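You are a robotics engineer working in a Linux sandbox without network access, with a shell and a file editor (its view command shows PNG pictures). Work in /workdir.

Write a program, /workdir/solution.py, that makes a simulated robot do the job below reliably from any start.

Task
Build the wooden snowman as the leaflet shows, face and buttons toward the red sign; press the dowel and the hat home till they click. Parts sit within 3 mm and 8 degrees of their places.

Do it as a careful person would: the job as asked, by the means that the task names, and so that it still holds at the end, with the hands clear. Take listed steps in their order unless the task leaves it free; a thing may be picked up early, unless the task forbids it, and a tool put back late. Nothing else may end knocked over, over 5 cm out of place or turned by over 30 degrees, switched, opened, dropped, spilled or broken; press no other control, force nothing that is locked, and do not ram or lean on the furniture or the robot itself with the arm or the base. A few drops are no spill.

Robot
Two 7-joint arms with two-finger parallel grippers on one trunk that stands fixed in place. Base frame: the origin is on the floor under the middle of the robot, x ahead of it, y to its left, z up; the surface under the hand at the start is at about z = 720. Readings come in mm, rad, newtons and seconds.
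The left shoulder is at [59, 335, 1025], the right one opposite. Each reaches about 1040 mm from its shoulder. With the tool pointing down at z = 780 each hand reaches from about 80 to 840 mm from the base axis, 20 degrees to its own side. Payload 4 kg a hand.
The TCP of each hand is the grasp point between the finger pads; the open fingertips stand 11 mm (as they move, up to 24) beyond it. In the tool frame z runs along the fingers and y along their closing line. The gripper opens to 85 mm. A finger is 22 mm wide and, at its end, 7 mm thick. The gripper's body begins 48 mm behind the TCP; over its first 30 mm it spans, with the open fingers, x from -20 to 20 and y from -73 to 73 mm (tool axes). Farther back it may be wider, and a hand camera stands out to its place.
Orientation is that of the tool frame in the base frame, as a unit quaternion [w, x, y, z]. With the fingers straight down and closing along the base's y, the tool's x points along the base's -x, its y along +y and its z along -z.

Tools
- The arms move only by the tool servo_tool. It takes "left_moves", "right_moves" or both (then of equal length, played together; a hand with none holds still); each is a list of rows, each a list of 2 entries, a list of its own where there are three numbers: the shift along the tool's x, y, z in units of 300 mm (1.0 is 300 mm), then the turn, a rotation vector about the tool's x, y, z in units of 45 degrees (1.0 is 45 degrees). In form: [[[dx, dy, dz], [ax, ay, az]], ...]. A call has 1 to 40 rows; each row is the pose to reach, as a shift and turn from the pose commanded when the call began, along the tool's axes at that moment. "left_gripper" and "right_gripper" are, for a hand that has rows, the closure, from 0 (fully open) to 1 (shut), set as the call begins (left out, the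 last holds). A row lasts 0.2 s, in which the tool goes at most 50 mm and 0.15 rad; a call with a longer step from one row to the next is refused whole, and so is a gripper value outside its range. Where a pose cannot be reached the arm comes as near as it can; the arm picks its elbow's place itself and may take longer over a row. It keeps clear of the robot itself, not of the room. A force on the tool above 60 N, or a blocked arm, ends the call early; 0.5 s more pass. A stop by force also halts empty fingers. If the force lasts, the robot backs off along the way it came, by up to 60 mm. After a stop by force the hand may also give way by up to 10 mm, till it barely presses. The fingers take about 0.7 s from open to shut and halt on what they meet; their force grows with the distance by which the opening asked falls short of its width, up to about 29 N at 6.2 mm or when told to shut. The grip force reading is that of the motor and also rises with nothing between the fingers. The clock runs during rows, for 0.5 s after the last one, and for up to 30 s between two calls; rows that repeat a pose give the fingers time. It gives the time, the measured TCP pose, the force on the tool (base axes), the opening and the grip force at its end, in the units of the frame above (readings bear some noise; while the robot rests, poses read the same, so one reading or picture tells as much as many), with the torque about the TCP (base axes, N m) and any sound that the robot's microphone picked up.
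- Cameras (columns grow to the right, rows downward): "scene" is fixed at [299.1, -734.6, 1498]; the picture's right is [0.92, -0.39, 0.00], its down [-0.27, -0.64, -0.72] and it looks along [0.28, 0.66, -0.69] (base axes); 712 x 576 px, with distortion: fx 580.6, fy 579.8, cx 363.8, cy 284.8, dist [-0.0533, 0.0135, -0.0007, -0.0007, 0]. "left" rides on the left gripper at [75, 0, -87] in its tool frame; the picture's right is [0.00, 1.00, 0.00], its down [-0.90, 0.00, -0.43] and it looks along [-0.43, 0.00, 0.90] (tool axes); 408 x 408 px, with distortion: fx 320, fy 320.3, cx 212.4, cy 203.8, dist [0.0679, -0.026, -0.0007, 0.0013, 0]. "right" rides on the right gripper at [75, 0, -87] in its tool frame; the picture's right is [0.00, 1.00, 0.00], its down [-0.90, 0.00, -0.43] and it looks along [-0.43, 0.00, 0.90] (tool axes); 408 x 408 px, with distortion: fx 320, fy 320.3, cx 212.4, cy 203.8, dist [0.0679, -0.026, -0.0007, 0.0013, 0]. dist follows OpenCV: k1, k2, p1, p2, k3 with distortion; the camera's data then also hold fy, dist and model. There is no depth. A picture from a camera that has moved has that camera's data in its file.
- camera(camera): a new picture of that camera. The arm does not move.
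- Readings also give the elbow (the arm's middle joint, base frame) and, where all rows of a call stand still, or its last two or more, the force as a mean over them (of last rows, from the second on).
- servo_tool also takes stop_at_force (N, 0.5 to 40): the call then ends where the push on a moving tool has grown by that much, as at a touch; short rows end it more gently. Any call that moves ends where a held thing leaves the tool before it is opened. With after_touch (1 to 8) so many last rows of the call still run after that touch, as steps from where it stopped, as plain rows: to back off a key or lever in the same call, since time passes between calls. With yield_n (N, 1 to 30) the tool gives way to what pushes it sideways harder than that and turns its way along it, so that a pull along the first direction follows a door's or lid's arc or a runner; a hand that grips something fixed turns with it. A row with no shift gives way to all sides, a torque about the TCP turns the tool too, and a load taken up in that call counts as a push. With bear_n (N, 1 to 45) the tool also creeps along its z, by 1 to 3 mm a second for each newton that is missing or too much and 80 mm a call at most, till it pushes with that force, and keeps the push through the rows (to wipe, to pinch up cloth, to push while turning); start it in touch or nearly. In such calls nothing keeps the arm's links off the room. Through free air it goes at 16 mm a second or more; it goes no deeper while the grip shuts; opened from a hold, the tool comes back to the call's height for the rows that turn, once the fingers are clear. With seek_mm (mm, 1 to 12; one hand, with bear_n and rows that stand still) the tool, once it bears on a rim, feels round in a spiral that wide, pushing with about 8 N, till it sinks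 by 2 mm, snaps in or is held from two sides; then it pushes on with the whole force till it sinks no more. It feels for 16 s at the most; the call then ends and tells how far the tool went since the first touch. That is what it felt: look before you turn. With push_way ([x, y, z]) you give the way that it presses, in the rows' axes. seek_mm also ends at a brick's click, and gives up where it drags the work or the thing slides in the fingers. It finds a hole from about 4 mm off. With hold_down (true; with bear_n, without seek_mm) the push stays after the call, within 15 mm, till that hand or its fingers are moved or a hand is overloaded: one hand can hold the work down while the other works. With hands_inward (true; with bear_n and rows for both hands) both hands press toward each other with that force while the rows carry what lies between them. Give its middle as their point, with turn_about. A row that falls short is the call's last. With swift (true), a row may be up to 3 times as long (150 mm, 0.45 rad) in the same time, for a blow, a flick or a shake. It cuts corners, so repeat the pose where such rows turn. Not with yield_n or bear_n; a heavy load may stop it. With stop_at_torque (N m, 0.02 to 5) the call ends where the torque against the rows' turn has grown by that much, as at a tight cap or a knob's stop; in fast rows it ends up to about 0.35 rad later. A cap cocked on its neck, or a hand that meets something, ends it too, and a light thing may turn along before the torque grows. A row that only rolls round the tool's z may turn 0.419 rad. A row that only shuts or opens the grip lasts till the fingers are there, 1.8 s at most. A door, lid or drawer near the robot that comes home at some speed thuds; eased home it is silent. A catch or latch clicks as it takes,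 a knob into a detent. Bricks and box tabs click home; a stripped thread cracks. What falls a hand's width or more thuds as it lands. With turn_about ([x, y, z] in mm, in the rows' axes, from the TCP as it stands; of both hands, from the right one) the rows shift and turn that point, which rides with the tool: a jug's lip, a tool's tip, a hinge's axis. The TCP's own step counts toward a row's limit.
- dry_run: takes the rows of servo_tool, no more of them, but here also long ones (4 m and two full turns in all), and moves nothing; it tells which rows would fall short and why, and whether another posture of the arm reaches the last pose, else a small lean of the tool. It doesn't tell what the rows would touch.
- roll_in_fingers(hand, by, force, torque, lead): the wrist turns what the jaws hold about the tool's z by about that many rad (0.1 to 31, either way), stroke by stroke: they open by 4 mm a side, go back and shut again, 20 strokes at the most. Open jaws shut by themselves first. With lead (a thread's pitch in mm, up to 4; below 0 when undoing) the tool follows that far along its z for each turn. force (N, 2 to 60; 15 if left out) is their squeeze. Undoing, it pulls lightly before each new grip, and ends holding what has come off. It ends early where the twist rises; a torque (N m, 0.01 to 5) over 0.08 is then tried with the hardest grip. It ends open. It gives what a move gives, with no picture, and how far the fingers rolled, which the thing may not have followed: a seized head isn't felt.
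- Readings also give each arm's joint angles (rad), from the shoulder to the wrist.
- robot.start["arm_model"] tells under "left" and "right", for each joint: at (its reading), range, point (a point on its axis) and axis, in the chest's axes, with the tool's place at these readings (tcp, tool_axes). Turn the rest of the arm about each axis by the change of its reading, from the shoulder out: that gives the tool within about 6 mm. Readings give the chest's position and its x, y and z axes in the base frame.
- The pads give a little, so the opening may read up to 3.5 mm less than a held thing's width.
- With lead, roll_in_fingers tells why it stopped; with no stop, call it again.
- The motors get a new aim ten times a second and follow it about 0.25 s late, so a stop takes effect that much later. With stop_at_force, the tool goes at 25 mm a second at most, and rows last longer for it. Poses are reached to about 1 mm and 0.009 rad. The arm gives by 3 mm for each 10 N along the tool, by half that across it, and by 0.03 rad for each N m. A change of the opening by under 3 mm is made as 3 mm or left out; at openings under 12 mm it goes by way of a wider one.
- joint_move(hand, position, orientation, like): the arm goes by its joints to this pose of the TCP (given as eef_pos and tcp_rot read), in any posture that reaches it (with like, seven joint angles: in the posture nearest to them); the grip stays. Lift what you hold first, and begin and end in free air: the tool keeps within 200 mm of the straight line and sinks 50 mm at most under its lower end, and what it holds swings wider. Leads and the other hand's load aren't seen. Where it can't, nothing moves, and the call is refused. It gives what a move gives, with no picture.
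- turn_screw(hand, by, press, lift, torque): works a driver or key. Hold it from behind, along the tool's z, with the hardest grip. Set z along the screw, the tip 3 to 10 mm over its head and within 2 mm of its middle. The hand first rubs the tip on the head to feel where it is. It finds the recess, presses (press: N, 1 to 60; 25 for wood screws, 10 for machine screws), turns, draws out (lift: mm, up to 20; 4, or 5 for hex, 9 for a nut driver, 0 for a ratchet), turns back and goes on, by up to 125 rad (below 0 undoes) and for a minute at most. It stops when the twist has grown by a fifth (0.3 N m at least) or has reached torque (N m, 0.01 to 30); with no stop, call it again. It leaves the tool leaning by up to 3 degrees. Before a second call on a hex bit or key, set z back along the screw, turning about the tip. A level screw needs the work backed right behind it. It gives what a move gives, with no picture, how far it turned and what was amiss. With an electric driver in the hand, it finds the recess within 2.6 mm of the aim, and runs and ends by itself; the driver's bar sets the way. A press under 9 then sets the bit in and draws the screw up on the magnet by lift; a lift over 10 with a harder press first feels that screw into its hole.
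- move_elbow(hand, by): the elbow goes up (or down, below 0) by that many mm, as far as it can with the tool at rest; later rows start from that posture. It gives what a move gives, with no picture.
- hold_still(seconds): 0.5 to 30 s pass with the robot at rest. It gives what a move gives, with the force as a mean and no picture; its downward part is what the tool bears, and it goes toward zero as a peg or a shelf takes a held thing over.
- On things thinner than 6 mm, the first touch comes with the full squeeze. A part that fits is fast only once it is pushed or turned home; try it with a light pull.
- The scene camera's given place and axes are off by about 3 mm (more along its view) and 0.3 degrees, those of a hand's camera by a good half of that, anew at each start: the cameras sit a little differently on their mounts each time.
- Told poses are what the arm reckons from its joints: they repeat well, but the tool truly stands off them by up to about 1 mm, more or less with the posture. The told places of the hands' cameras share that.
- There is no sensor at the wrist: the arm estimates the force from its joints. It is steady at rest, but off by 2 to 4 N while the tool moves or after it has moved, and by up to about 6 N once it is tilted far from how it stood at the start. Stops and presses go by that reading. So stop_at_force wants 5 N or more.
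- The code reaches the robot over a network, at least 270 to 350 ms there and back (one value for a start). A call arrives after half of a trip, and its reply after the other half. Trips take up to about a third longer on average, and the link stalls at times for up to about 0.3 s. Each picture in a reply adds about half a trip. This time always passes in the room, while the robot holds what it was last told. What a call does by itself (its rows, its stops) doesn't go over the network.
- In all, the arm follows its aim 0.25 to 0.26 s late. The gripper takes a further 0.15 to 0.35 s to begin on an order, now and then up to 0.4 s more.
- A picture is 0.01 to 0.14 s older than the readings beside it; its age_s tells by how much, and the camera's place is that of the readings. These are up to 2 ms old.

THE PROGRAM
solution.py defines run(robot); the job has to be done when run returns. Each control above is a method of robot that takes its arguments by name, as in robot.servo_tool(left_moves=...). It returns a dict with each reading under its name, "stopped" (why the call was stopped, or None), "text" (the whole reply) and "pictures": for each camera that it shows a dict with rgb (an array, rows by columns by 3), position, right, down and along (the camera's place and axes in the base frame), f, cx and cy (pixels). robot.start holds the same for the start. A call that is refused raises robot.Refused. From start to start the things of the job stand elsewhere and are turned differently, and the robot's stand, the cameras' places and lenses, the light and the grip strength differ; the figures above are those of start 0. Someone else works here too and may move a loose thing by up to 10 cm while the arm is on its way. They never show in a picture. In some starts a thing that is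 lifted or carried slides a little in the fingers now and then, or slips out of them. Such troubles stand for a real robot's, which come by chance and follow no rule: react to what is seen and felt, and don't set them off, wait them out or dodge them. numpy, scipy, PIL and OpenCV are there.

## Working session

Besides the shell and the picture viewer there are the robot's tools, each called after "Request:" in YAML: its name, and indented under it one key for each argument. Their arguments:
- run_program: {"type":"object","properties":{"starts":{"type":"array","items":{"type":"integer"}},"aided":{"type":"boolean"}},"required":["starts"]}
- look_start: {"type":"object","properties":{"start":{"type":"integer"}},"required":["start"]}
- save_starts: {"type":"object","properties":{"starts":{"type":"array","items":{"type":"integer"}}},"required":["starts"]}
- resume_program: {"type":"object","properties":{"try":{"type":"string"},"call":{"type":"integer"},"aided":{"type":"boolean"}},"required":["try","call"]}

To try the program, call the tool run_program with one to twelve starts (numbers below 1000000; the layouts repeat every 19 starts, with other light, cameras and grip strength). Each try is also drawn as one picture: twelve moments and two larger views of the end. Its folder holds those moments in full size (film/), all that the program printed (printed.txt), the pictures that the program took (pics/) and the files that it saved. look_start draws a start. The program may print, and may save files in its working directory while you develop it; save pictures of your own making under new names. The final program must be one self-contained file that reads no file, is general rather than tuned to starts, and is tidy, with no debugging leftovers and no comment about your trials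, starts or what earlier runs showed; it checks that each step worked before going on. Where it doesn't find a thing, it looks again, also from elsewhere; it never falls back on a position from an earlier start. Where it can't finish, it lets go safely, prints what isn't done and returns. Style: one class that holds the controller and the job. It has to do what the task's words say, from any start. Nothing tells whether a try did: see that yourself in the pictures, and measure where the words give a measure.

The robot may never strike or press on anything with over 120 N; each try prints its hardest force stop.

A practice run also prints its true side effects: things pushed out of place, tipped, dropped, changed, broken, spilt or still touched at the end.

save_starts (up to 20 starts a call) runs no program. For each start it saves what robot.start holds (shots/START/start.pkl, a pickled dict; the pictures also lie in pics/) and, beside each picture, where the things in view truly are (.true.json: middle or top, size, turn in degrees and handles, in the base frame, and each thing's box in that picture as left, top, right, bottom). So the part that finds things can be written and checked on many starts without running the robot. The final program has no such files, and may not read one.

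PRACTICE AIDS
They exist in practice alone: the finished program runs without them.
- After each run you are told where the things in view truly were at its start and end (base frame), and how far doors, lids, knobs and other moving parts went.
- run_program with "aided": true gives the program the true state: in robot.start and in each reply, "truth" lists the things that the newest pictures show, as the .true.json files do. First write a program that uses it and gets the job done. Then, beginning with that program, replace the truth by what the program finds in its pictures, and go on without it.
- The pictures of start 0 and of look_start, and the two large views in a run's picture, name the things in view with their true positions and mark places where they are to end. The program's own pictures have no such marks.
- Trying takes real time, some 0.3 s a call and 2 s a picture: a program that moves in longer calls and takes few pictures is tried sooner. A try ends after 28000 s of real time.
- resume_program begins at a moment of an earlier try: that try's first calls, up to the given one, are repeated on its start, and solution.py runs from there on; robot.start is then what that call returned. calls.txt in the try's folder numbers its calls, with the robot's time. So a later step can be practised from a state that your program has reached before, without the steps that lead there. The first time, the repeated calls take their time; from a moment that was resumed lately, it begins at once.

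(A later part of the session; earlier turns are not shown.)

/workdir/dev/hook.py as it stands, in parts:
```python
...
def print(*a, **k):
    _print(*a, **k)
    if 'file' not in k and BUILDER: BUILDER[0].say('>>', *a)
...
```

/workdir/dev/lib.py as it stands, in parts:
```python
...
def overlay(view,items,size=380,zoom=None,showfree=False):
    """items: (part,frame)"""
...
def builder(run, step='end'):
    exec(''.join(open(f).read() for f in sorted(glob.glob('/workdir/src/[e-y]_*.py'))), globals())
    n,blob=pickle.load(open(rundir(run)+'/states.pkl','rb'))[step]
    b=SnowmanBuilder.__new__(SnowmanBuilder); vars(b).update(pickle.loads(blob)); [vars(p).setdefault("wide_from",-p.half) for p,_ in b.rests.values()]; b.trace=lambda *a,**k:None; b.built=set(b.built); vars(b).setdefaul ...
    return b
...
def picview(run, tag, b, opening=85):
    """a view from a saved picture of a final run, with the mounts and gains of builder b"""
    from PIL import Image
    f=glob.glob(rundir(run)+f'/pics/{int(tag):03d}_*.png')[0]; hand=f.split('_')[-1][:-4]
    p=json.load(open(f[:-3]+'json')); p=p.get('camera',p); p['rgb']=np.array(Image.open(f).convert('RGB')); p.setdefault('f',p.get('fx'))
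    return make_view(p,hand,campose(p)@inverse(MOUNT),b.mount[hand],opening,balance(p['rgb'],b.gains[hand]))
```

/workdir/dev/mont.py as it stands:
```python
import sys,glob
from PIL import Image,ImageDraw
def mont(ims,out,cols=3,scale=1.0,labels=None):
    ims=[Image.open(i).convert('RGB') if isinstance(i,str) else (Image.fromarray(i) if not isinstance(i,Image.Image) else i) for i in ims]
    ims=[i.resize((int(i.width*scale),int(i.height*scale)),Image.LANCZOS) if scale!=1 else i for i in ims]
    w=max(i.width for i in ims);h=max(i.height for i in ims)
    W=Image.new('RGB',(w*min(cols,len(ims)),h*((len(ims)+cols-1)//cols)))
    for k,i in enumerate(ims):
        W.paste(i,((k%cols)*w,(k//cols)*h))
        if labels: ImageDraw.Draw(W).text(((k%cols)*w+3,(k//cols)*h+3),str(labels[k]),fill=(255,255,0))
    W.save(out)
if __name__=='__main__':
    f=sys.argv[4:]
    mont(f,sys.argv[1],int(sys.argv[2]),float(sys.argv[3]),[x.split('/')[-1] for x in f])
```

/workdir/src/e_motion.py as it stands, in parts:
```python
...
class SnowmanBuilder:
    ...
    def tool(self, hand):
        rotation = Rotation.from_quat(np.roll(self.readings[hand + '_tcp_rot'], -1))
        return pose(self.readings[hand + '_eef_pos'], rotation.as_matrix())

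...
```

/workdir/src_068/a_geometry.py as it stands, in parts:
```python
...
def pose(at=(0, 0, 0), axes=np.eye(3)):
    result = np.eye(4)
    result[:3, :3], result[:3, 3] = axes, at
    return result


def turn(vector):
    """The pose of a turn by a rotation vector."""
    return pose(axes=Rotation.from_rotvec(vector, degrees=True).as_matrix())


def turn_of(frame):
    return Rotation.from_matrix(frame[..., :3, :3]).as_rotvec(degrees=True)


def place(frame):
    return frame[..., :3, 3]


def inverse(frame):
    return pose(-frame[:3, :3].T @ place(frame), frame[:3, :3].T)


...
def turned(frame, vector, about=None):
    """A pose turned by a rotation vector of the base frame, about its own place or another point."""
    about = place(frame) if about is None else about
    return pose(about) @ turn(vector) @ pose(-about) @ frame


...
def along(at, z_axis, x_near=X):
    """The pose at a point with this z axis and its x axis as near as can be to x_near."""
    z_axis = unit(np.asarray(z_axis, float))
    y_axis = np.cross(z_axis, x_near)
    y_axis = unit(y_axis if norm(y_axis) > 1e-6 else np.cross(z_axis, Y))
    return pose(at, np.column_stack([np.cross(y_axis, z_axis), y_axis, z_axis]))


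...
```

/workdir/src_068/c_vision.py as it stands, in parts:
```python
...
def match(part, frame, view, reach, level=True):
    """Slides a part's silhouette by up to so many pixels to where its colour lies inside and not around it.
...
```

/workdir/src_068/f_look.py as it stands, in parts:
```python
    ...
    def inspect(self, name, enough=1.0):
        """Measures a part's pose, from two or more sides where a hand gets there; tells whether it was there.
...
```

Request:
resume_program:
  try: "068_start257"
  call: 179
  aided: true

```text
start 257: the program ran to its end; ended at 388 s after 2 calls; force stops 0; side effects: snow chest is still touched; picture: runs/069_start257/film.png
truly, at the start (base frame, mm): large ball middle [671.0, 57.0, 749.0], turned -143.0 degrees; buttoned ball middle [499.0, 37.0, 745.0], turned 97.0 degrees; felt scarf middle [684.0, 268.0, 730.0], turned -136.0 degrees; snowman head middle [522.0, 115.0, 742.0], turned 112.0 degrees; hat brim middle [705.0, -285.0, 737.0], turned -90.0 degrees; carrot nose middle [585.0, 205.0, 742.0], turned 180.0 degrees; twig arm middle [565.0, 297.0, 742.0], turned 90.0 degrees; twig arm middle [575.0, -397.0, 742.0], turned -90.0 degrees; long dowel middle [715.0, -185.0, 804.0], turned 180.0 degrees; hat crown middle [715.0, -461.0, 739.0], turned -67.0 degrees; log stand middle [645.0, -65.0, 743.0], turned -90.0 degrees; snowman project board middle [625.0, -65.0, 738.0], turned -90.0 degrees
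truly, at the end (base frame, mm): large ball middle [644.0, -65.0, 769.0], turned 154.0 degrees; buttoned ball middle [643.0, -63.0, 912.0], turned -85.0 degrees; felt scarf middle [684.0, 268.0, 730.0], turned -136.0 degrees; snowman head middle [522.0, 115.0, 742.0], turned 112.0 degrees; hat brim middle [705.0, -285.0, 737.0], turned -90.0 degrees; twig arm middle [575.0, -397.0, 742.0], turned -90.0 degrees; long dowel middle [645.0, -64.0, 810.0], turned 90.0 degrees; hat crown middle [715.0, -461.0, 739.0], turned -67.0 degrees; log stand middle [645.0, -65.0, 743.0], turned -90.0 degrees; snowman project board middle [625.0, -65.0, 738.0], turned -90.0 degrees; snowman leaflet middle [907.0, 17.0, 853.0], turned -86.0 degrees
{'left_eef_pos': [641.5, -62.5, 917.5], 'left_tcp_rot': [0.019, 0.976, 0.003, 0.215], 'left_ft_force': [-0.2, 2.1, 3.3], 'left_ft_torque': [-0.44, 0.15, -0.22], 'left_gripper_width': 45.1, 'left_finger_force': 55.8, 'left_elbow': [374.8, 219.9, 1281.0]} None 4.7
right_finger_force: 0.1
right_joint angles: [-0.812, 0.302, -0.702, 1.735, 0.206, 1.18, 0.579]
right_elbow: [139.0, -423.0, 1428.0]
left joints allow a turn about the tool's z of: [4.363, -2.967]
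chest position: [-0.0, -0.0, 1024.7]
chest axes: [[1.0, 0.0, 0.0], [0.0, 1.0, 0.0], [0.0, 0.0, 1.0]]
{'name': 'large ball', 'centre': [644.0, -65.0, 769.0], 'size': [56.0, 56.0, 46.0], 'yaw': 154.0, 'tilt': 0, 'foot_top_z': [746.0, 792.0]}
{'name': 'buttoned ball', 'centre': [643.0, -63.0, 913.0], 'size': [46.0, 46.0, 38.0], 'yaw': -85.0, 'tilt': 6, 'foot_top_z': [890.0, 935.0]}
{'name': 'long dowel', 'centre': [645.0, -64.0, 810.0], 'size': [10.0, 10.0, 156.0], 'yaw': 90.0, 'tilt': 1, 'foot_top_z': [732.0, 888.0]}
{'name': 'large ball', 'centre': [644.0, -65.0, 769.0], 'size': [56.0, 56.0, 46.0], 'yaw': 154.0, 'tilt': 0, 'foot_top_z': [746.0, 792.0]}
{'name': 'buttoned ball', 'centre': [643.0, -63.0, 912.0], 'size': [46.0, 46.0, 38.0], 'yaw': -85.0, 'tilt': 6, 'foot_top_z': [890.0, 935.0]}
{'name': 'long dowel', 'centre': [645.0, -64.0, 810.0], 'size': [10.0, 10.0, 156.0], 'yaw': 90.0, 'tilt': 1, 'foot_top_z': [732.0, 888.0]}
```

Request:
resume_program:
  try: "068_start257"
  call: 169
  aided: true

```text
start 257: the program ran to its end; ended at 376 s after 2 calls; force stops 0; side effects: snow chest is still touched; picture: runs/070_start257/film.png
truly, at the start (base frame, mm): large ball middle [671.0, 57.0, 749.0], turned -143.0 degrees; buttoned ball middle [499.0, 37.0, 745.0], turned 97.0 degrees; felt scarf middle [684.0, 268.0, 730.0], turned -136.0 degrees; snowman head middle [522.0, 115.0, 742.0], turned 112.0 degrees; hat brim middle [705.0, -285.0, 737.0], turned -90.0 degrees; carrot nose middle [585.0, 205.0, 742.0], turned 180.0 degrees; twig arm middle [565.0, 297.0, 742.0], turned 90.0 degrees; twig arm middle [575.0, -397.0, 742.0], turned -90.0 degrees; long dowel middle [715.0, -185.0, 804.0], turned 180.0 degrees; hat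 crown middle [715.0, -461.0, 739.0], turned -67.0 degrees; log stand middle [645.0, -65.0, 743.0], turned -90.0 degrees; snowman project board middle [625.0, -65.0, 738.0], turned -90.0 degrees
truly, at the end (base frame, mm): large ball middle [644.0, -65.0, 769.0], turned 154.0 degrees; buttoned ball middle [607.0, -75.0, 920.0], turned -87.0 degrees; felt scarf middle [684.0, 268.0, 730.0], turned -136.0 degrees; snowman head middle [522.0, 115.0, 742.0], turned 112.0 degrees; hat brim middle [705.0, -285.0, 737.0], turned -90.0 degrees; twig arm middle [565.0, 297.0, 742.0], turned 90.0 degrees; twig arm middle [575.0, -397.0, 742.0], turned -90.0 degrees; long dowel middle [645.0, -64.0, 810.0], turned 90.0 degrees; hat crown middle [715.0, -461.0, 739.0], turned -67.0 degrees; log stand middle [645.0, -65.0, 743.0], turned -90.0 degrees; snowman project board middle [625.0, -65.0, 738.0], turned -90.0 degrees; snowman leaflet middle [907.0, 17.0, 853.0], turned -86.0 degrees
{'left_eef_pos': [604.2, -74.4, 925.9], 'left_tcp_rot': [0.0, 0.965, -0.002, 0.26], 'left_ft_force': [-0.4, 2.6, 0.8], 'left_ft_torque': [-0.36, -0.02, -0.32], 'left_gripper_width': 45.6, 'left_finger_force': 55.2, 'left_elbow': [347.8, 202.9, 1304.0]} None 4.7
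right_finger_force: 0.1
right_joint angles: [-0.812, 0.302, -0.702, 1.735, 0.206, 1.18, 0.579]
right_elbow: [139.0, -423.0, 1428.0]
left joints allow a turn about the tool's z of: [4.538, -2.967]
chest position: [-0.0, -0.0, 1024.7]
chest axes: [[1.0, 0.0, 0.0], [0.0, 1.0, 0.0], [0.0, 0.0, 1.0]]
{'name': 'large ball', 'centre': [644.0, -65.0, 769.0], 'size': [56.0, 56.0, 46.0], 'yaw': 154.0, 'tilt': 0, 'foot_top_z': [746.0, 792.0]}
{'name': 'buttoned ball', 'centre': [607.0, -75.0, 920.0], 'size': [46.0, 46.0, 38.0], 'yaw': -87.0, 'tilt': 3, 'foot_top_z': [900.0, 941.0]}
{'name': 'long dowel', 'centre': [645.0, -64.0, 810.0], 'size': [10.0, 10.0, 156.0], 'yaw': 90.0, 'tilt': 1, 'foot_top_z': [732.0, 888.0]}
{'name': 'large ball', 'centre': [644.0, -65.0, 769.0], 'size': [56.0, 56.0, 46.0], 'yaw': 154.0, 'tilt': 0, 'foot_top_z': [746.0, 792.0]}
{'name': 'buttoned ball', 'centre': [607.0, -75.0, 920.0], 'size': [46.0, 46.0, 38.0], 'yaw': -87.0, 'tilt': 3, 'foot_top_z': [900.0, 941.0]}
{'name': 'long dowel', 'centre': [645.0, -64.0, 810.0], 'size': [10.0, 10.0, 156.0], 'yaw': 90.0, 'tilt': 1, 'foot_top_z': [732.0, 888.0]}
```

```bash
cd /workdir && ls runs/070_start257/pics; f=$(ls runs/070_start257/pics/*left.png | tail -1); python dev/mont.py /tmp/m.png 2 1.5 runs/068_start257/pics/206_left.png $f
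```

```text
207_left.json
207_left.png
208_scene.json
208_scene.png
```

View /tmp/m.png

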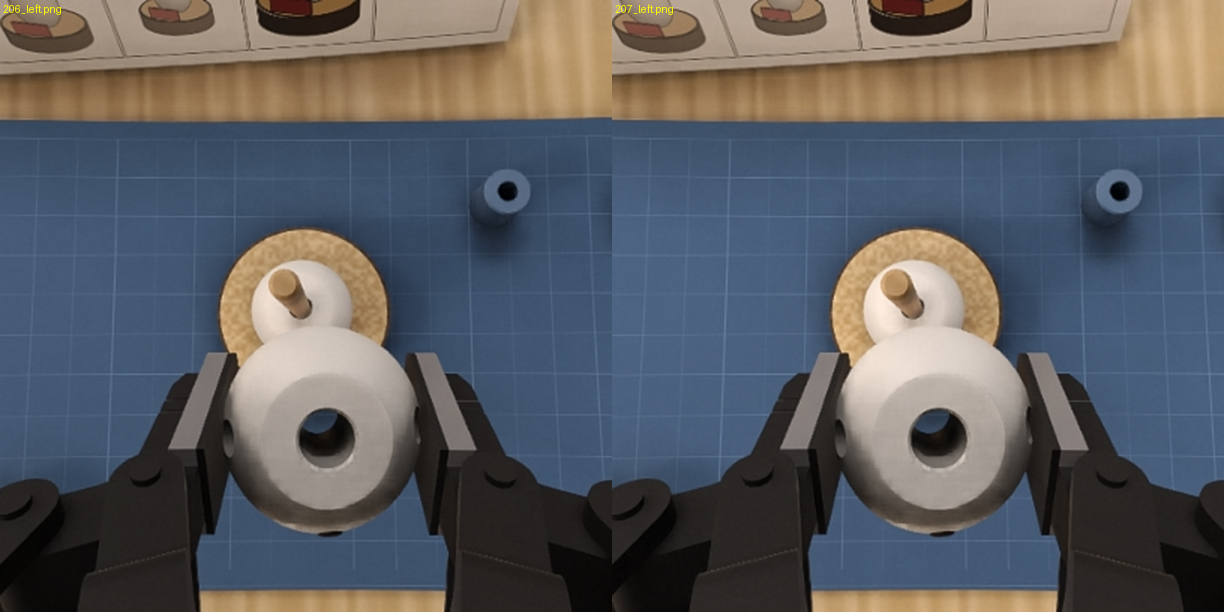

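```bash
cd /workdir && cat dev/lib.py; cat dev/t_load.py; cat src/c_vision.py
```

```text
import pickle,glob,sys,time,json
for _f in sorted(glob.glob('/workdir/src/[a-d]_*.py')): exec(compile(open(_f).read(),_f,'exec'))
sys.path.insert(0,'/workdir/dev')
from mont import mont
np.set_printoptions(suppress=True,linewidth=200,precision=2)
def campose(p): return pose(p['position'],Rotation.from_matrix(np.column_stack([p['right'],p['down'],p['along']])).as_matrix())
def tl(r,h): return campose(r['pictures'][h])@inverse(MOUNT) if h+'_eef_pos' not in r else pose(r[h+'_eef_pos'],Rotation.from_quat(r[h+'_tcp_rot'],scalar_first=True).as_matrix())
def oldviews(run):
    return {t:make_view(r['pictures'][c],c,tl(r,c),MOUNT,r.get(c+'_gripper_width',85),np.ones(3)) for t,c,r in pickle.load(open(glob.glob(f'/workdir/runs/{run}*')[0]+'/log.pkl','rb')) if c!='scene'}
def overlay(view,items,size=380,zoom=None,showfree=False):
    """items: (part,frame)"""
    P=[project(view,carried(T,outline(p,T,view)[0])) for p,T in items]
    A=np.concatenate(P); H,W=view.free.shape; A=A[(A>0).all(1)&(A<W).all(1)]
    if not len(A): A=np.array([[0,0],[W,H]])
    c=(A.min(0)+A.max(0))/2; z=zoom or size/(np.ptp(A,axis=0).max()+24)
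    M=np.array([[z,0,size/2-z*c[0]],[0,z,size/2-z*c[1]]])
    src=view.image*(1 if not showfree else (0.6+0.4*view.free[...,None]))
    im=cv2.warpAffine(np.clip(src,0,255).astype(np.uint8),M,(size,size),flags=cv2.INTER_CUBIC)
    for p in P:
        for u in p@M[:,:2].T+M[:,2]: cv2.circle(im,tuple(int(x) for x in (u*16).round()),14,(0,255,0),-1,cv2.LINE_AA,4)
    return im
def rundir(run):
    run=str(run)
    if '/' in run: return run
    r,_,st=run.partition(':')
    if r=='-': r=sorted(glob.glob('/workdir/runs/*'))[-1].split('/')[-1][:3]
    return sorted(glob.glob(f'/workdir/runs/{int(r):03d}_start{st or "*"}'))[0]
def load(run): return pickle.load(open(rundir(run)+'/log.pkl','rb'))
def mkview(e,mount=None):
    g=balance(e['pic']['rgb'],e['gains'])
    return make_view(e['pic'],e['hand'],e['tool'],e['mount'] if mount is None else mount,e['opening'],g)
def u8(a): return np.clip(a,0,255).astype(np.uint8)
NAMES={'large ball':'large ball','buttoned ball':'buttoned ball','felt scarf':'scarf','snowman head':'head','hat brim':'brim','carrot nose':'nose','long dowel':'dowel','hat crown':'crown','log stand':'stand'}
def truth_poses(truth):
    out={}
    for t in truth:
        c=np.array(t['centre'],float); n=NAMES.get(t['name'])
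        if t['name']=='twig arm': n='left twig' if t['yaw']>0 else 'right twig'
        if n is None: continue
        T=pose(c)@turn(Z*(t['yaw']-90))
        if t['tilt']>170: T=T@turn(X*180)
        if n in('nose','left twig','right twig'): T=along(c,heading(t['yaw']),Z)
        if n=='stand': T[2,3]-=7; out['sign']=T@SIGN_AT
        if n=='brim': T[2,3]+=.5
        if n=='scarf': T=T@pose((4.5,2.5,0))
        out[n]=T
    return out
RUNS=['8:0']+[f'9:{k}' for k in (2,3,5,7,8,9,11,12,15,16,17)]
def alltruth(L):
    o={}
    for e in L: o={**truth_poses(e['truth']),**o}
    return o
def builder(run, step='end'):
    exec(''.join(open(f).read() for f in sorted(glob.glob('/workdir/src/[e-y]_*.py'))), globals())
    n,blob=pickle.load(open(rundir(run)+'/states.pkl','rb'))[step]
    b=SnowmanBuilder.__new__(SnowmanBuilder); vars(b).update(pickle.loads(blob)); [vars(p).setdefault("wide_from",-p.half) for p,_ in b.rests.values()]; b.trace=lambda *a,**k:None; b.built=set(b.built); vars(b).setdefault('tried',[]); vars(b).setdefault('home',vars(b).get('snapped'))
    return b
def at_call(run, n, step='end'):
    """an offline builder as it stood after call n (things as at the last picture before it)"""
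    b=builder(run, step)
    for k,name,kw,aim,fn,r in pickle.load(open(rundir(run)+'/calls.pkl','rb')):
        if k<=n: b.readings.update(r)
    e=[e for e in load(run) if e['n']<=n][-1]
    b.where=dict(e['where']); b.built=set(e['built']); b.held={h:l and Record(**l) for h,l in e['held'].items()}
    b.aim={h:b.tool(h) for h in HANDS}
    b.trace_push=b.trace_plan=b.trace
    return b
def fake(b, verbose=True):
    """lets an offline builder move by the model's kinematics"""
    def put(hand, T, j):
        b.aim[hand]=T; b.readings[hand+'_eef_pos']=place(T); b.readings[hand+'_tcp_rot']=np.roll(Rotation.from_matrix(T[:3,:3]).as_quat(),1); b.readings[hand+'_joint angles']=j
    def servo(hand, path, opening=None, **k):
        j=followed(b.arms[hand], b.joints(hand), path)
        if verbose: print('   servo',hand,len(path),opening,place(path[-1]).round(), 'FAIL' if j is None else f'clear {b.clearance(hand,j,opening).min():.1f}')
        if j is None: return False
        put(hand,path[-1],j[-1])
        if opening is not None: b.readings[hand+'_gripper_width']=opening
        return True
    def swing(hand,goal,posture):
        if verbose: print('   swing',hand,place(goal).round())
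        put(hand,goal,posture); return True
    b.servo=servo; b.swing_over=swing; b.prodded=getattr(b,'prodded',set()); b.trace_push=b.trace_plan=b.trace
    return b
def picview(run, tag, b, opening=85):
    """a view from a saved picture of a final run, with the mounts and gains of builder b"""
    from PIL import Image
    f=glob.glob(rundir(run)+f'/pics/{int(tag):03d}_*.png')[0]; hand=f.split('_')[-1][:-4]
    p=json.load(open(f[:-3]+'json')); p=p.get('camera',p); p['rgb']=np.array(Image.open(f).convert('RGB')); p.setdefault('f',p.get('fx'))
    return make_view(p,hand,campose(p)@inverse(MOUNT),b.mount[hand],opening,balance(p['rgb'],b.gains[hand]))
# t_load.py name runs : replays see_load in the own hand's camera
exec(open('/workdir/dev/lib.py').read())
name=sys.argv[1]; out=[]
for d in [x for r in sys.argv[2:] for x in ([rundir(r)] if ':' in r else sorted(glob.glob(f'/workdir/runs/0{r}_*')))]:
    L=load(d); b=builder(d,'end')
    for e in L:
        h=e['hand']; l=e['held'][h]
        if not l or l['name']!=name or not e['fits'] or e['fits'][0][0]!=name: continue
        b.where=dict(e['where']); b.built=set(e['built']); b.held={h:Record(**l),OTHER[h]:None}; b.tool=lambda _:e['tool']; b.opening=lambda _:e['opening']
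        s=b.see_load(h,mkview(e)); T=e['tool']@b.held[h].grip; old=e['fits'][0]
        t=[x for x in e['truth'] if NAMES.get(x['name'])==name]
        if not t: continue
        t=t[0]; tilt=lambda F:math.degrees(math.acos(min(1,abs(F[2,2]))))
        off=lambda F:place(F@pose((-4.5,-2.5,0)) if name=='scarf' else F)-t['centre']
        out.append((norm(off(T)[:2]),norm(off(old[1])[:2]),off(T)[2],off(old[1])[2],s,old[2]))
        if max(out[-1][:2])>2.2 or t['tilt']>4: print(d[-2:],e['n'],e['tag'],'new',off(T).round(1),f's{s:.2f} tilt {tilt(T):.0f}','old',off(old[1]).round(1),f's{old[2]:.2f} tilt {tilt(old[1]):.0f}','true tilt',t['tilt'])
a=np.array(out); print(len(a),'median xy new/old, z new/old, share new/old',np.median(a,0).round(2),'min share',a[:,4:].min(0))


# ---------------------------------------------------------------- seeing

MOUNT = pose(CAMERA_AT, np.column_stack([Y, np.cross(CAMERA_WAY, Y), CAMERA_WAY]))
BOARD_BLUE = np.array([71.0, 102.0, 141.5])
ALL_WAYS = [Z, -Z] + [heading(k * 137.508, math.degrees(math.asin(k / 450 - 1))) for k in np.arange(900) + 0.5]
FLOOR_PLAN = np.stack(np.broadcast_arrays(np.arange(300, 1000, 3.0), np.arange(-700, 700, 3.0)[:, None], 0), -1)


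def project(view, points):
    """The pixels at which a view shows some points."""
    local = (points - place(view.camera)) @ view.camera[:3, :3]
    x, y = np.moveaxis(local[..., :2] / np.maximum(local[..., 2:], 1), -1, 0)
    k1, k2, p1, p2, k3 = view.dist
    r = np.minimum(x * x + y * y, 2)
    radial = 1 + r * (k1 + r * (k2 + r * k3))
    bent = np.stack([x * radial + 2 * p1 * x * y + p2 * (r + 2 * x * x),
                     y * radial + p1 * (r + 2 * y * y) + 2 * p2 * x * y], -1)
    return bent * view.focal + view.centre


def rays(view, pixels):
    """The directions in which a view sees some pixels."""
    ideal = (np.asarray(pixels, float).reshape(-1, 1, 2) - view.centre) / view.focal
    flat = cv2.undistortPoints(ideal, np.eye(3), view.dist).reshape(-1, 2)
    return unit(np.column_stack([flat, np.ones(len(flat))]) @ view.camera[:3, :3].T)


def on_level(view, pixels, height):
    """Where the rays through some pixels meet a level plane."""
    ways, eye = rays(view, pixels), place(view.camera)
    return eye + ways * ((height - eye[2]) / np.minimum(ways[:, 2:], -1e-3))


def sample(image, pixels):
    grid = pixels.astype(np.float32).reshape(len(pixels), -1, 2)
    return cv2.remap(image, grid, None, cv2.INTER_LINEAR).reshape(pixels.shape[:-1] + image.shape[2:])


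def covered(view, solids, grow):
    """A view in which what these solids hide is marked as unseen."""
    free = view.free.copy()
    for solid in solids:
        if ((solid - place(view.camera)) @ view.camera[:3, 2]).min() > 5:
            hull = cv2.convexHull(project(view, solid).round().astype(np.int32))
            cv2.fillConvexPoly(free, hull, 0)
            cv2.polylines(free, [hull], True, 0, 2 * grow)
    return Record(**{**vars(view), 'free': free})


def finger_solids(at_tool, opening, sides=(1, -1)):
    tip, half = fingertip(opening), opening / 2
    return [solid for side in sides for solid in (
        box(at_tool @ pose((0, side * (half + 3.7), tip - 19)), 11.2, 3.9, 19.2),
        box(at_tool @ pose((0, side * (half + 14), tip - 48)), 14, 14, 16))]


def balance(rgb, gains):
    """Gains that give the project board its own blue; the ones so far where too little of it shows.

    Without any so far, the board is taken to be what is bluest."""
    colours = cv2.resize(rgb, (102, 102), interpolation=cv2.INTER_AREA).reshape(-1, 3).astype(float)
    so_far = colours * (1 if gains is None else gains)
    blueness = so_far[:, 2] / (so_far[:, 0] + 8)
    blue = colours[blueness > (0.85 * np.percentile(blueness, 92) if gains is None else 1.45)]
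    if len(blue) < 0.08 * len(colours):
        return gains
    return BOARD_BLUE / np.median(blue[blue.sum(1) >= np.median(blue.sum(1))], axis=0)


def make_view(picture, hand, at_tool, mount, opening, gains):
    """A picture with its camera's pose and lens, its colours balanced and the fingers marked as unseen."""
    view = Record(hand=hand, tool=at_tool, camera=at_tool @ mount, dist=np.array(picture['dist'], float),
                  focal=np.array([picture['f'], picture['fy']]), centre=np.array([picture['cx'], picture['cy']]),
                  image=(picture['rgb'] * gains).astype(np.float32), maps={})
    view.free = np.pad(np.ones(np.array(view.image.shape[:2]) - 6, np.float32), 3)
    return covered(view, finger_solids(at_tool, opening), 4)


def ramp(values, none, full):
    return np.clip((values - none) / (full - none), 0, 1)


def likeness(view, colour):
    """How much each pixel has a colour, from 0 to 1."""
    if not view.maps:
        r, g, b = np.moveaxis(cv2.GaussianBlur(view.image, (0, 0), 0.7), -1, 0)
        light = (r + g + b) / 3
        warm, rosy, sallow = np.array([r - b, r - g, g - b]) / (3 * light + 30)
        view.maps.update({
            'light': light,
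            'white': ramp(abs(warm + 0.015), 0.09, 0.06) * ramp(light, 85, 125),
            'paper': ramp(sallow, 0.046, 0.03) * ramp(warm, -0.105, -0.075) * ramp(light, 60, 80),
            'dark': ramp(light, 90, 72) * ramp(abs(warm + 0.02), 0.13, 0.09),
            'red': ramp(rosy, 0.08, 0.16) * ramp(sallow, 0.085, 0.055),
            'orange': ramp(warm, 0.1, 0.2) * ramp(rosy, 0.08, 0.13) * ramp(sallow, 0.03, 0.07),
            'brown': ramp(rosy, -0.01, 0.04) * ramp(rosy, 0.22, 0.17) * ramp(light, 130, 105),
            'wood': ramp(warm, -0.02, 0.07) * ramp(light, 60, 90) * ramp(rosy, 0.14, 0.1),
            'green': ramp(-rosy, 0.025, 0.06) * ramp(sallow, -0.01, 0.03),
            'blue': ramp(-warm, 0.1, 0.16)})
        view.maps['dark and green'] = np.maximum(view.maps['dark'], view.maps['green'])
    return view.maps[colour]


def outline(part, frame, view):
    """Points of a part that lie on its outline or on a mark's rim in a view, with their normals there."""
    points, normals, kinds = [], [], []
    hulls = []
    for solid in part.solids:
        pixels = project(view, carried(frame, solid)).astype(np.float32)
        order = cv2.convexHull(pixels, returnPoints=False)[:, 0]
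        hulls.append((solid[np.r_[order, order[0]]], pixels[np.r_[order, order[0]]]))
    for corners, pixels in hulls:
        run = np.r_[0, np.cumsum(norm(np.diff(pixels, axis=0)) + 1e-6)]
        stops = np.arange(0, run[-1], max(2.0, run[-1] / 240))
        edge = np.searchsorted(run, stops, 'right') - 1
        share = ((stops - run[edge]) / np.diff(run)[edge])[:, None]
        way = pixels[edge + 1] - pixels[edge]
        there = pixels[edge] + way * share
        on_part = corners[edge] * (1 - share) + corners[edge + 1] * share
        keep = (on_part[:, 2] > part.shown[0]) & (on_part[:, 2] < part.shown[1])
        for _, other in hulls:
            if other is not pixels:
                keep &= [cv2.pointPolygonTest(other, (float(u), float(v)), True) < -1.5 for u, v in there]
        points.append(on_part[keep])
        normals.append(unit(way[:, ::-1] * [1, -1])[keep])
        kinds.append(np.zeros(keep.sum()))
    for spot in part.marks:
        where = frame @ spot.frame
        if where[:3, 2] @ unit(place(view.camera) - place(where)) > 0.3:
            rim = carried(spot.frame, RING[::max(1, round(5 / spot.radius))] * spot.radius)
            pixels = project(view, carried(frame, rim))
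            way = np.roll(pixels, 1, 0) - np.roll(pixels, -1, 0)
            points.append(rim)
            normals.append(unit(way[:, ::-1] * [1, -1]))
            kinds.append(np.ones(len(rim)))
    return np.concatenate(points), np.concatenate(normals), np.concatenate(kinds) > 0


def edges(part, frame, view, reach):
    """The picture's edges within some pixels of the part's outline."""
    points, normals, is_mark = outline(part, frame, view)
    pixels = project(view, carried(frame, points))
    seen = sample(view.free, pixels) > 0.99
    points, normals, is_mark, pixels = points[seen], normals[seen], is_mark[seen], pixels[seen]
    if not len(points):
        return Record(view=view, points=points, normals=normals, is_mark=is_mark, pixels=pixels, tried=0)
    steps = np.arange(-reach - 1.5, reach + 1.6, 0.5)
    lines = pixels[:, None] + normals[:, None] * steps[:, None]
    sideways = normals[:, None, ::-1] * [0.8, -0.8]
    colours = sum(sample(view.image, lines + sideways * k) for k in (-1, 0, 1)) / 3
    change = colours[:, 4:] - colours[:, :-4]
    strength = np.where(is_mark[:, None], np.maximum(change.sum(-1), 0) / math.sqrt(3), norm(change))
    offsets = steps[2:-2]
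    peaks = (strength[:, 1:-1] >= strength[:, :-2]) & (strength[:, 1:-1] > strength[:, 2:])
    merit = peaks * np.sqrt(strength[:, 1:-1]) * np.exp(-0.5 * (offsets[1:-1] / reach) ** 2)
    own = sample(likeness(view, part.colour), lines)
    merit *= 0.25 + np.where(is_mark[:, None], 0, np.maximum(own[:, :-6] - own[:, 6:], 0))
    best, rows = merit.argmax(1) + 1, np.arange(len(points))
    before, top, after = (strength[rows, best + k] for k in (-1, 0, 1))
    offset = offsets[best] + 0.25 * (after - before) / np.maximum(2 * top - before - after, 1e-3)
    good = (merit.max(1) > 0) & (top > 9)
    return Record(view=view, points=points[good], normals=normals[good], is_mark=is_mark[good],
                  pixels=(pixels + normals * offset[:, None])[good], tried=len(points))


def misses(found, frame):
    """By how many pixels the edges lie outside the outline of a part at this pose."""
    return ((found.pixels - project(found.view, carried(frame, found.points))) * found.normals).sum(-1)


def nudged(frame, change, axes):
    """A pose after three shifts and three turns along the given axes."""
    return moved(turned(frame, axes @ change[3:6]), axes @ change[:3])


def solve(residuals, spread, start, scale):
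    """Robust least squares; each unknown is expected at zero within its spread."""
    values = np.array(start, float)
    free = np.flatnonzero(spread)
    for _ in range(3):
        now = residuals(values)
        slopes = np.column_stack([(residuals(values + 0.01 * np.eye(len(values))[i]) - now) / 0.01 for i in free])
        weighted = slopes.T / (1 + (now / scale) ** 2) ** 2
        prior = 1 / spread[free] ** 2
        values[free] -= np.linalg.solve(weighted @ slopes + np.diag(prior), weighted @ now + prior * values[free])
    return values


def fit(part, frame, views, spread, axes=np.eye(3), reaches=(9, 6, 4, 2.5, 1.5)):
    """The pose near a guess at which a part's outline meets the edges, and the share of the outline that does.

    spread tells how far the guess may be off: three shifts and three turns, along the given axes."""
    spread, change = np.r_[spread, 0.5, 0.6], np.zeros(8)
    for reach in reaches:
        found = [edges(part, nudged(frame, change, axes), view, reach) for view in views]
        if sum(len(f.points) for f in found) < 12:
            return frame, 0.0

        def residuals(values):
            trial = nudged(frame, values, axes)
            return np.concatenate([misses(f, trial) - np.where(f.is_mark, values[7], values[6]) for f in found])
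        weight = min(1, 40 * len(views) / sum(len(f.points) for f in found))
        change = solve(residuals, spread * math.sqrt(weight), change, reach * 0.7)
    return nudged(frame, change, axes), (abs(residuals(change)) < 1).sum() / sum(f.tried for f in found)


def window(image, corner, size):
    """A cut of an image that is zero beyond its border."""
    return cv2.warpAffine(image, np.float32([[1, 0, -corner[0]], [0, 1, -corner[1]]]), tuple(int(n) for n in size))


def match(part, frame, view, reach, level=True):
    """Slides a part's silhouette by up to so many pixels to where its colour lies inside and not around it.

    Gives how well it fits there (None where too little of it shows) and the pose, shifted on its level or
    else across the line of sight."""
    eye = place(view.camera)
    solids = solids_of(part, frame)[:1 if part.colour == 'orange' else None]
    if min(((solid - eye) @ view.camera[:3, 2]).min() for solid in solids) < 30:
        return None, frame
    pixels = [project(view, solid) for solid in solids]
    band = max(3, round(4 * view.focal[0] / norm(place(frame) - eye)))
    corner = np.floor(np.concatenate(pixels).min(0)) - band - 2
    size = (np.concatenate(pixels).max(0) - corner + band + 3).astype(int)
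    inside = np.zeros(size[::-1], np.float32)
    for hull in pixels:
        cv2.fillConvexPoly(inside, cv2.convexHull(((hull - corner) * 16).astype(np.int32)), 1, shift=4)
    around = cv2.dilate(inside, cv2.getStructuringElement(cv2.MORPH_ELLIPSE, (2 * band + 1,) * 2)) - inside
    free = window(view.free, corner - reach, size + 2 * reach)
    colour = window(likeness(view, part.colour), corner - reach, size + 2 * reach) * free
    seen = [cv2.matchTemplate(free, kernel, cv2.TM_CCORR) for kernel in (inside, around)]
    within, without = (cv2.matchTemplate(colour, kernel, cv2.TM_CCORR) / (area + 1)
                       for kernel, area in zip((inside, around), seen))
    shown = np.minimum(seen[0] / inside.sum(), seen[1] / around.sum() * 1.3)
    scores = (within - without) * ramp(shown, 0.1, 0.5)
    row, column = np.unravel_index(scores.argmax(), scores.shape)
    if shown[row, column] < 0.3:
        return None, frame
    pixel = project(view, place(frame)) + [column - reach, row - reach]
    at = on_level(view, pixel, place(frame)[2]) if level else eye + rays(view, pixel) * norm(place(frame) - eye)
    return float(scores[row, column]), pose(at[0], frame[:3, :3])


def patches(part, view, height, count=6):
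    """The places on a level where a view shows a patch of a part's colour and breadth."""
    depth = (place(view.camera)[2] - height) / max(0.5, -view.camera[2, 2])
    breadth = max(3.0, 2 * part.radius * view.focal[0] / depth)
    colour = likeness(view, part.colour) * view.free
    stands_out = cv2.GaussianBlur(colour, (0, 0), breadth / 4) - 1.3 * cv2.GaussianBlur(colour, (0, 0), breadth * 0.8)
    spacing = int(min(max(breadth, part.half * view.focal[0] / depth), 40)) | 1
    peaks = stands_out >= cv2.dilate(stands_out, np.ones((spacing, spacing)))
    rows, columns = np.nonzero(peaks & (stands_out > 0.04))
    order = np.argsort(-stands_out[rows, columns])[:count]
    return on_level(view, np.column_stack([columns, rows])[order], height) if len(order) else []


def agreement(part, frame, views):
    """How well some views agree that a part lies at this pose."""
    scores = [score for score, _ in (match(part, frame, view, 2) for view in views) if score is not None]
    return (sum(scores) + max(scores)) / (len(scores) + 1) if scores else 0.0


def sightings(part, attitudes, views):
    """Where a part may lie in one of its attitudes: (score, pose), the likeliest first."""
    found = []
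    for view in views:
        for at in patches(part, view, np.mean([place(frame)[2] for frame in attitudes])):
            reach = int(max(min(part.half, 55), 0.7 * part.radius) * view.focal[0] / norm(at - place(view.camera)))
            pixel = project(view, at)
            tries = [match(part, pose(on_level(view, pixel, place(frame)[2])[0], frame[:3, :3]), view, reach)
                     for frame in attitudes]
            score, frame = max(tries, key=lambda entry: entry[0] or 0)
            if (score or 0) > 0.3:
                frame = match(part, frame, view, 6)[1]
                found.append((agreement(part, frame, views), frame))
    kept = []
    for score, frame in sorted(found, key=lambda entry: -entry[0]):
        if all(norm((place(frame) - place(other))[:2]) > 20 + min(part.half / 2, 16) for _, other in kept):
            kept.append((score, frame))
    return kept


def mark_scores(part, frames, views):
    """For each pose of a ball, how much of its holes and dots falls on dark places of the pictures."""
    scores = np.zeros(len(frames))
    for view in views:
        eye, light = place(view.camera), likeness(view, 'light')
        scale = view.focal[0] / norm(place(frames[0]) - eye)
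        kernel = cv2.getStructuringElement(cv2.MORPH_ELLIPSE, (int(14 * scale) | 1,) * 2)
        dark = cv2.GaussianBlur(1 - light / (cv2.morphologyEx(light, cv2.MORPH_CLOSE, kernel) + 1), (0, 0), 0.4 * scale)
        evidence = (np.minimum(dark, 0.6) - 0.15) * view.free
        for spot in part.marks:
            points = carried(frames @ spot.frame, np.vstack([np.zeros(3), RING[::12] * 0.55 * spot.radius]))
            facing = ((frames[:, :3, :3] @ spot.frame[:3, 2]) * unit(eye - points[:, 0])).sum(-1)
            weight = ramp(facing, 0.12, 0.45) * min(spot.radius, 3.5)
            scores += sample(evidence, project(view, points)).mean(-1) * weight
    return scores


def likeliest_turn(part, frame, views, ways):
    """The pose of a ball, its bore along one of these ways, that its marks tell; and its lead over all others.

    Where they tell nothing, it is the one most like the given pose."""
    axes = np.array([along(place(frame), way) for way in ways])
    bores = mark_scores(Record(marks=part.marks[:2]), axes, views) + 99 * (abs(axes[:, 2, 2]) > 0.9999)
    axes = axes[np.argsort(-bores)[:26]]
    yaws = np.array([turn(Z * yaw) for yaw in range(0, 360, 360 if part.round else 4)])
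    frames = (axes[:, None] @ yaws).reshape(-1, 4, 4)
    scores = mark_scores(part, frames, views) + 0.4 * (abs(frames[:, 2, 2]) > 0.999)
    scores -= norm(turn_of(inverse(frame) @ frames)) / 600
    best = frames[scores.argmax()]
    alike = abs(frames[:, :3, 2] @ best[:3, 2]) > 0.9 if part.round else norm(turn_of(inverse(best) @ frames)) < 25
    return best, scores.max() - scores[~alike].max(initial=0 if len(ways) > 2 else -9)


def banded(frame, views):
    """The crown's pose with the green band at its lower end."""
    def green(end):
        band = carried(frame, RING * PARTS['crown'].radius + Z * end * 10)
        outward = RING @ frame[:3, :3].T
        return sum((sample(likeness(view, 'green') * view.free, project(view, band))
                    * ((outward * unit(place(view.camera) - band)).sum(-1) > 0.2)).sum() for view in views)
    return frame if green(-1) >= green(1) else frame @ turn(X * 180)


def forked(frame, views, ends):
    """A twig's pose, turned about its stem and with either of these ends leading, whose branches lie on brown."""
    ways = list(itertools.product(ends, range(-90, 90, 5)))
    frames = along(place(frame), frame[:3, 2], Z) @ np.array([turn(X * end) @ turn(Z * roll) for end, roll in ways])
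    points = carried(frames, np.array([(0, side * out, 19 + 0.76 * out) for side in (1, -1) for out in (5, 7, 9)]))
    scores = np.array([1.5 * (roll == 0) for _, roll in ways])
    for view in views:
        across = unit(np.cross(frame[:3, 2], place(frame) - place(view.camera)))
        beside_stem = ramp(abs((points - place(frame)) @ across), 2.5, 4.5)
        scores += (sample((likeness(view, 'brown') - 0.5) * view.free, project(view, points)) * beside_stem).sum(-1)
    return frames[scores.argmax()]


def crossing(points, views):
    """The point nearest to the lines of sight through one point for each view."""
    ways = [unit(point - place(view.camera)) for point, view in zip(points, views)]
    weights = np.array([1.001 * np.eye(3) - np.outer(way, way) for way in ways])
    return np.linalg.solve(weights.sum(0), sum(weight @ point for weight, point in zip(weights, points)))


def recognised(part, guesses, views, spread, reach=30):
    """The best fit of a part that sets out from some guesses at its pose: (pose, share of its outline seen)."""
    tries = []
    for guess in guesses:
        found = [(view, *match(part, guess, view, reach)) for view in views]
        found = [(view, score, place(frame)) for view, score, frame in found if score is not None]
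        if found:
            seen, scores, points = zip(*found)
            tries.append((np.mean(scores), pose(crossing(points, seen), guess[:3, :3])))
    starts = [frame for score, frame in sorted(tries, key=lambda entry: -entry[0])[:3] if score > 0.3]
    fits = [(guesses[0], 0)] + [fit(part, frame, views, spread) for frame in starts + guesses * (len(guesses) == 1)]
    if len(guesses) == 1 and max(share for _, share in fits) < 0.75:
        fits += [fit(part, moved(guesses[0], 4 * way), views, spread) for way in (X, Y, -X, -Y)]
    return max(fits, key=lambda entry: entry[1])


def fitted_mount(views, stands):
    """The camera's mount, and the stand's place, at which the stand lies alike in all views."""
    found = [edges(PARTS['stand'], stand, view, 1.5) for view, stand in zip(views, stands)]
    middle = pose((*place(np.mean(stands, 0))[:2], BOARD + PARTS['stand'].half))

    def residuals(values):
        result = []
        for f, stand in zip(found, stands):
            f.view.camera = f.view.tool @ MOUNT @ nudged(pose(), values, np.eye(3))
            gaps = misses(f, pose(place(middle) + values[6:9], stand[:3, :3]))
            result.append(np.where(f.is_mark, 0.25 * (gaps - values[10]), 0.15 * (gaps - values[9])))
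        return np.concatenate(result)
    values = solve(residuals, np.array([1.6, 1.6, 2.5, 0.17, 0.17, 0.17, 9, 9, 0.2, 0.3, 0.6]), np.zeros(11), 10)
    return MOUNT @ nudged(pose(), values, np.eye(3)), place(middle) + values[6:9]


def from_above(views, colour, height):
    """Where on the floor plan the views show a colour at this height."""
    pixels = [project(view, FLOOR_PLAN + Z * height) for view in views]
    shown = sum(sample(likeness(view, colour) * view.free, at) for view, at in zip(views, pixels))
    return (shown > 0.5 * sum(sample(view.free, at) for view, at in zip(views, pixels)) + 0.1).astype(np.uint8)


def board_in(views):
    """The corners of the project board, or None if it is unseen."""
    blue = cv2.morphologyEx(from_above(views, 'blue', BOARD), cv2.MORPH_OPEN, np.ones((9, 9)))
    points = FLOOR_PLAN[blue > 0][:, :2].astype(np.float32)
    return cv2.boxPoints(cv2.minAreaRect(points)) if len(points) > 1000 else None


def leaflet_in(views):
    """The pose of the leaflet's sheet: at the middle of its foot, x into it, z up along it. None if unseen."""
    xs, ys = FLOOR_PLAN[0, :, 0], FLOOR_PLAN[:, 0, 1]
    paper = cv2.morphologyEx(from_above(views, 'paper', TABLE) * (xs > 500), cv2.MORPH_OPEN, np.ones((4, 4)))
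    count, labels, stats, _ = cv2.connectedComponentsWithStats(cv2.dilate(paper, np.ones((21, 1))))
    if count < 2 or stats[1:, cv2.CC_STAT_HEIGHT].max() < 80:
        return None
    sheet = (labels == 1 + stats[1:, cv2.CC_STAT_HEIGHT].argmax()) & (paper > 0)
    y, x = ys[sheet.any(1)], xs[sheet.argmax(1)][sheet.any(1)]
    slants = np.radians(np.arange(-20, 20.1, 0.5))
    depths = x - np.tan(slants)[:, None] * y
    votes = (abs(depths[:, :, None] - depths[:, None]) < 4).sum(-1)
    best, anchor = np.unravel_index(votes.argmax(), votes.shape)
    on_foot = (abs(y[abs(depths[best] - depths[best, anchor]) < 6] - ys[:, None]) < LEAFLET_HALF).sum(-1)
    middle = ys[on_foot >= on_foot.max() - 1].mean()
    foot = (depths[best, anchor] + math.tan(slants[best]) * middle - 8, middle, TABLE)
    return pose(foot) @ turn(Z * -math.degrees(slants[best])) @ turn(Y * LEAFLET_SLANT)
```

```bash
cd /workdir && cat > dev/t_257.py <<'E'
exec(open('/workdir/dev/lib.py').read())
b=builder('65:239','end')
b.mount={h:MOUNT for h in HANDS}
v=picview('68:257',206,b,45.6)
name='buttoned ball'; part=PARTS[name]
T=pose([604.2,-74.4,925.9],Rotation.from_quat([0,0.965,-0.002,0.26],scalar_first=True).as_matrix())
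v.tool=T
ims=[]
for dz in (0,):
  for dx in (-1,0,1):
    frame=pose((607+dx,-74.4,920+dz))@turn(Z*180)
    axes = along(place(frame), Z - T[:3, 1] * T[2, 1], np.cross(T[:3, 1], Z))[:3, :3]
    seen,share=fit(part,frame,[v],[0.6,0.6,2,1,2,3],axes)
    print('first',place(seen),turn_of(inverse(frame)@seen),share)
    ims.append(overlay(v,[(part,seen)]))
    starts = [turned(frame, axes[:, 1] * angle, place(T) + axes[:, 2] * 10) for angle in range(-30, 31, 10)]
    fits = [fit(part, match(part, start, v, 30, level=False)[1], [v], [4, 1, 4, 2, 6, 2], axes) for start in starts]
    for s,sh in fits: print('   ',place(s),turn_of(inverse(frame)@s),round(sh,2))
    ims.append(overlay(v,[(part,max(fits,key=lambda e:e[1])[0])]))
mont(ims,'/tmp/m.png',2)
E
python dev/t_257.py
```

```text
first [607.98 -75.28 922.76] [-1.88 -0.74  0.07] 0.9277777777777778
    [608.2  -75.2  923.75] [  0.14 -25.51  -0.12] 0.69
    [610.21 -73.23 916.8 ] [ -0.29 -14.13   0.27] 0.33
    [611.3  -76.69 916.84] [  0.6  -12.22  -0.04] 0.3
    [611.68 -77.73 919.71] [ 0.71 -8.02  0.01] 0.38
    [611.59 -77.56 919.2 ] [ 3.68 10.41 -0.27] 0.46
    [611.92 -77.51 920.57] [ 3.92 13.04 -0.16] 0.44
    [611.83 -77.36 919.92] [ 3.29 15.65 -0.34] 0.47
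first [608.06 -75.27 923.07] [-1.89 -0.64  0.05] 0.9385474860335196
    [608.2  -75.2  923.75] [  0.1  -25.48   0.04] 0.7
    [610.9  -73.04 918.54] [  0.38 -20.27  -0.03] 0.29
    [611.43 -77.43 918.34] [ -0.02 -11.7   -0.33] 0.33
    [611.82 -77.9  920.16] [-1.06 -7.21  0.1 ] 0.38
    [611.59 -77.52 919.24] [ 3.61 10.41 -0.35] 0.45
    [611.96 -77.57 920.67] [ 4.12 12.95 -0.12] 0.44
    [611.51 -76.66 917.56] [ 1.26 17.13 -0.11] 0.39
first [608.14 -75.27 923.39] [-1.88 -0.56 -0.19] 0.9382022471910112
    [608.19 -75.2  923.73] [  0.16 -25.49  -0.11] 0.7
    [611.31 -76.71 916.59] [  0.1  -19.49  -0.02] 0.28
    [611.63 -77.8  919.44] [ -0.15 -10.98  -0.03] 0.35
    [611.51 -77.46 918.86] [ 3.39 10.05 -0.14] 0.46
    [611.63 -77.52 919.35] [ 3.61 10.49 -0.35] 0.46
    [612.12 -77.52 921.15] [ 4.03 13.16 -0.06] 0.47
    [611.74 -77.28 919.65] [ 3.06 15.5  -0.22] 0.46
```

```bash
cd /workdir && cat > dev/t_257.py <<'E'
exec(open('/workdir/dev/lib.py').read())
b=builder('65:239','end')
b.mount={h:MOUNT for h in HANDS}
name='buttoned ball'; part=PARTS[name]
vs=[picview('68:257',t,b,85) for t in (188,190)]
b.where={name:pose((499,37,745))@turn(Z*7),'stand':pose((645,-65,736))@turn(Z*180)}; b.built=set()
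it=iter(vs); b.look=lambda *a,**k:next(it)
b.trace=lambda n,f,s,l,*a:print(n,place(f),turn_of(f),s,l)
print(b.inspect(name)); print(b.where[name])
v=picview('68:257',196,b,62)
print(v.tool, place(inverse(v.tool@pose(Z*50))@b.where[name]))
v=picview('68:257',206,b,45.6)
T=pose([604.2,-74.4,925.9],Rotation.from_quat([0,0.965,-0.002,0.26],scalar_first=True).as_matrix())
print(place(inverse(T)@pose((607,-75,920))))
for dz in (-6,-4,-2,0,2,4):
  for dx in (-4,-3,-2,-1,0,1,2,3):
    frame=pose((607+dx,-74.4,920+dz))@turn(Z*180)
    axes = along(place(frame), Z - T[:3, 1] * T[2, 1], np.cross(T[:3, 1], Z))[:3, :3]
    seen,share=fit(part,frame,[v],[0.6,0.6,2,1,2,3],axes)
    print(dx,dz,'first',place(seen),turn_of(inverse(frame)@seen),round(share,2))
E
python dev/t_257.py; cat dev/x2.py
```

```text
buttoned ball [500.51  39.57 745.9 ] [ 0.2  -0.01  6.9 ] 0.9354838709677419 0.5205019493994585
buttoned ball [500.59  36.63 743.25] [-0.15 -0.    6.99] 0.6821561338289963 2.4539788827041535
True
[[  0.99  -0.12  -0.   500.59]
 [  0.12   0.99   0.    36.63]
 [ -0.    -0.     1.   745.  ]
 [  0.     0.     0.     1.  ]]
[[ -0.86  -0.11  -0.5  530.08]
 [ -0.1    0.99  -0.06  39.72]
 [  0.5   -0.    -0.87 797.14]
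 [  0.     0.     0.     1.  ]] [-0.43  0.39  9.98]
[-0.54  0.6   6.51]
-4 -6 first [604.53 -75.49 914.3 ] [-1.64 -5.6  -0.35] 0.37
-3 -6 first [605.8  -75.42 917.44] [-1.88 -4.25 -0.38] 0.45
-2 -6 first [607.56 -75.37 921.09] [-1.8  -1.06  0.05] 0.76
-1 -6 first [607.77 -75.33 921.67] [-1.83 -0.78 -0.19] 0.88
0 -6 first [607.88 -75.3  922.08] [-1.87 -0.66  0.03] 0.92
1 -6 first [608.94 -75.11 911.84] [-1.12  3.62  0.22] 0.53
2 -6 first [609.08 -75.09 912.28] [-1.13  3.67  0.14] 0.52
3 -6 first [609.2  -75.14 912.77] [-1.12  3.86  0.34] 0.51
-4 -4 first [604.12 -75.13 913.61] [-0.63 -2.72 -0.13] 0.32
-3 -4 first [607.24 -75.4  920.52] [-1.76 -1.67  0.03] 0.61
-2 -4 first [607.72 -75.33 921.66] [-1.84 -0.92 -0.14] 0.9
-1 -4 first [607.85 -75.3  922.08] [-1.87 -0.77 -0.13] 0.93
0 -4 first [607.95 -75.28 922.43] [-1.89 -0.66  0.01] 0.94
1 -4 first [609.   -75.08 912.63] [-1.05  3.24  0.35] 0.5
2 -4 first [609.15 -75.1  912.89] [-1.07  3.45  0.21] 0.52
3 -4 first [609.31 -75.05 913.35] [-1.12  3.54  0.11] 0.5
-4 -2 first [604.41 -75.09 914.47] [-0.8  -2.58 -0.32] 0.34
-3 -2 first [607.59 -75.36 921.46] [-1.8  -1.18 -0.2 ] 0.76
-2 -2 first [607.8  -75.31 922.05] [-1.86 -0.89 -0.15] 0.92
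-1 -2 first [607.92 -75.29 922.43] [-1.88 -0.74 -0.01] 0.93
0 -2 first [608.01 -75.28 922.77] [-1.88 -0.66 -0.18] 0.93
1 -2 first [608.09 -75.27 923.08] [-1.89 -0.57  0.01] 0.94
2 -2 first [609.23 -75.08 913.49] [-1.03  3.21  0.07] 0.51
3 -2 first [609.4  -75.13 913.99] [-0.99  3.44  0.13] 0.47
-4 0 first [604.71 -74.41 916.58] [-1.01 -2.03 -0.41] 0.17
-3 0 first [607.74 -75.32 921.97] [-1.84 -1.04 -0.04] 0.88
-2 0 first [607.88 -75.29 922.4 ] [-1.87 -0.85 -0.08] 0.93
-1 0 first [607.98 -75.28 922.76] [-1.88 -0.74  0.07] 0.93
0 0 first [608.06 -75.27 923.07] [-1.89 -0.64  0.05] 0.94
1 0 first [608.14 -75.27 923.39] [-1.88 -0.56 -0.19] 0.94
2 0 first [608.22 -75.26 923.69] [-1.87 -0.47  0.07] 0.93
3 0 first [609.52 -75.16 914.86] [-0.97  3.28  0.42] 0.4
-4 2 first [604.28 -73.73 918.69] [-0.29  0.16 -0.34] 0.14
-3 2 first [607.8  -75.2  922.16] [-0.28  1.89 -0.12] 0.76
-2 2 first [607.95 -75.29 922.75] [-1.85 -0.84  0.08] 0.92
-1 2 first [608.03 -75.28 923.07] [-1.87 -0.73  0.07] 0.93
0 2 first [608.12 -75.27 923.39] [-1.87 -0.62 -0.16] 0.94
1 2 first [608.2  -75.26 923.7 ] [-1.87 -0.54  0.03] 0.93
2 2 first [608.28 -75.26 923.99] [-1.86 -0.46 -0.1 ] 0.93
3 2 first [608.35 -75.26 924.28] [-1.85 -0.42 -0.05] 0.92
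-4 4 first [605.17 -73.7  924.23] [-0.64  2.16 -0.48] 0.09
-3 4 first [606.8  -74.03 922.7 ] [-0.87  1.2  -0.05] 0.19
-2 4 first [608.01 -75.28 923.06] [-1.86 -0.81  0.07] 0.92
-1 4 first [608.09 -75.28 923.39] [-1.85 -0.72 -0.18] 0.94
0 4 first [608.18 -75.27 923.7 ] [-1.85 -0.62  0.03] 0.92
1 4 first [608.25 -75.26 923.99] [-1.84 -0.56 -0.1 ] 0.92
2 4 first [608.33 -75.26 924.29] [-1.84 -0.49 -0.06] 0.91
3 4 first [608.4  -75.25 924.58] [-1.85 -0.45  0.01] 0.92
TRIES = 10
def run(robot):
    b = make(robot)
    try:
        b.build()
    finally:
        b.dump()
```

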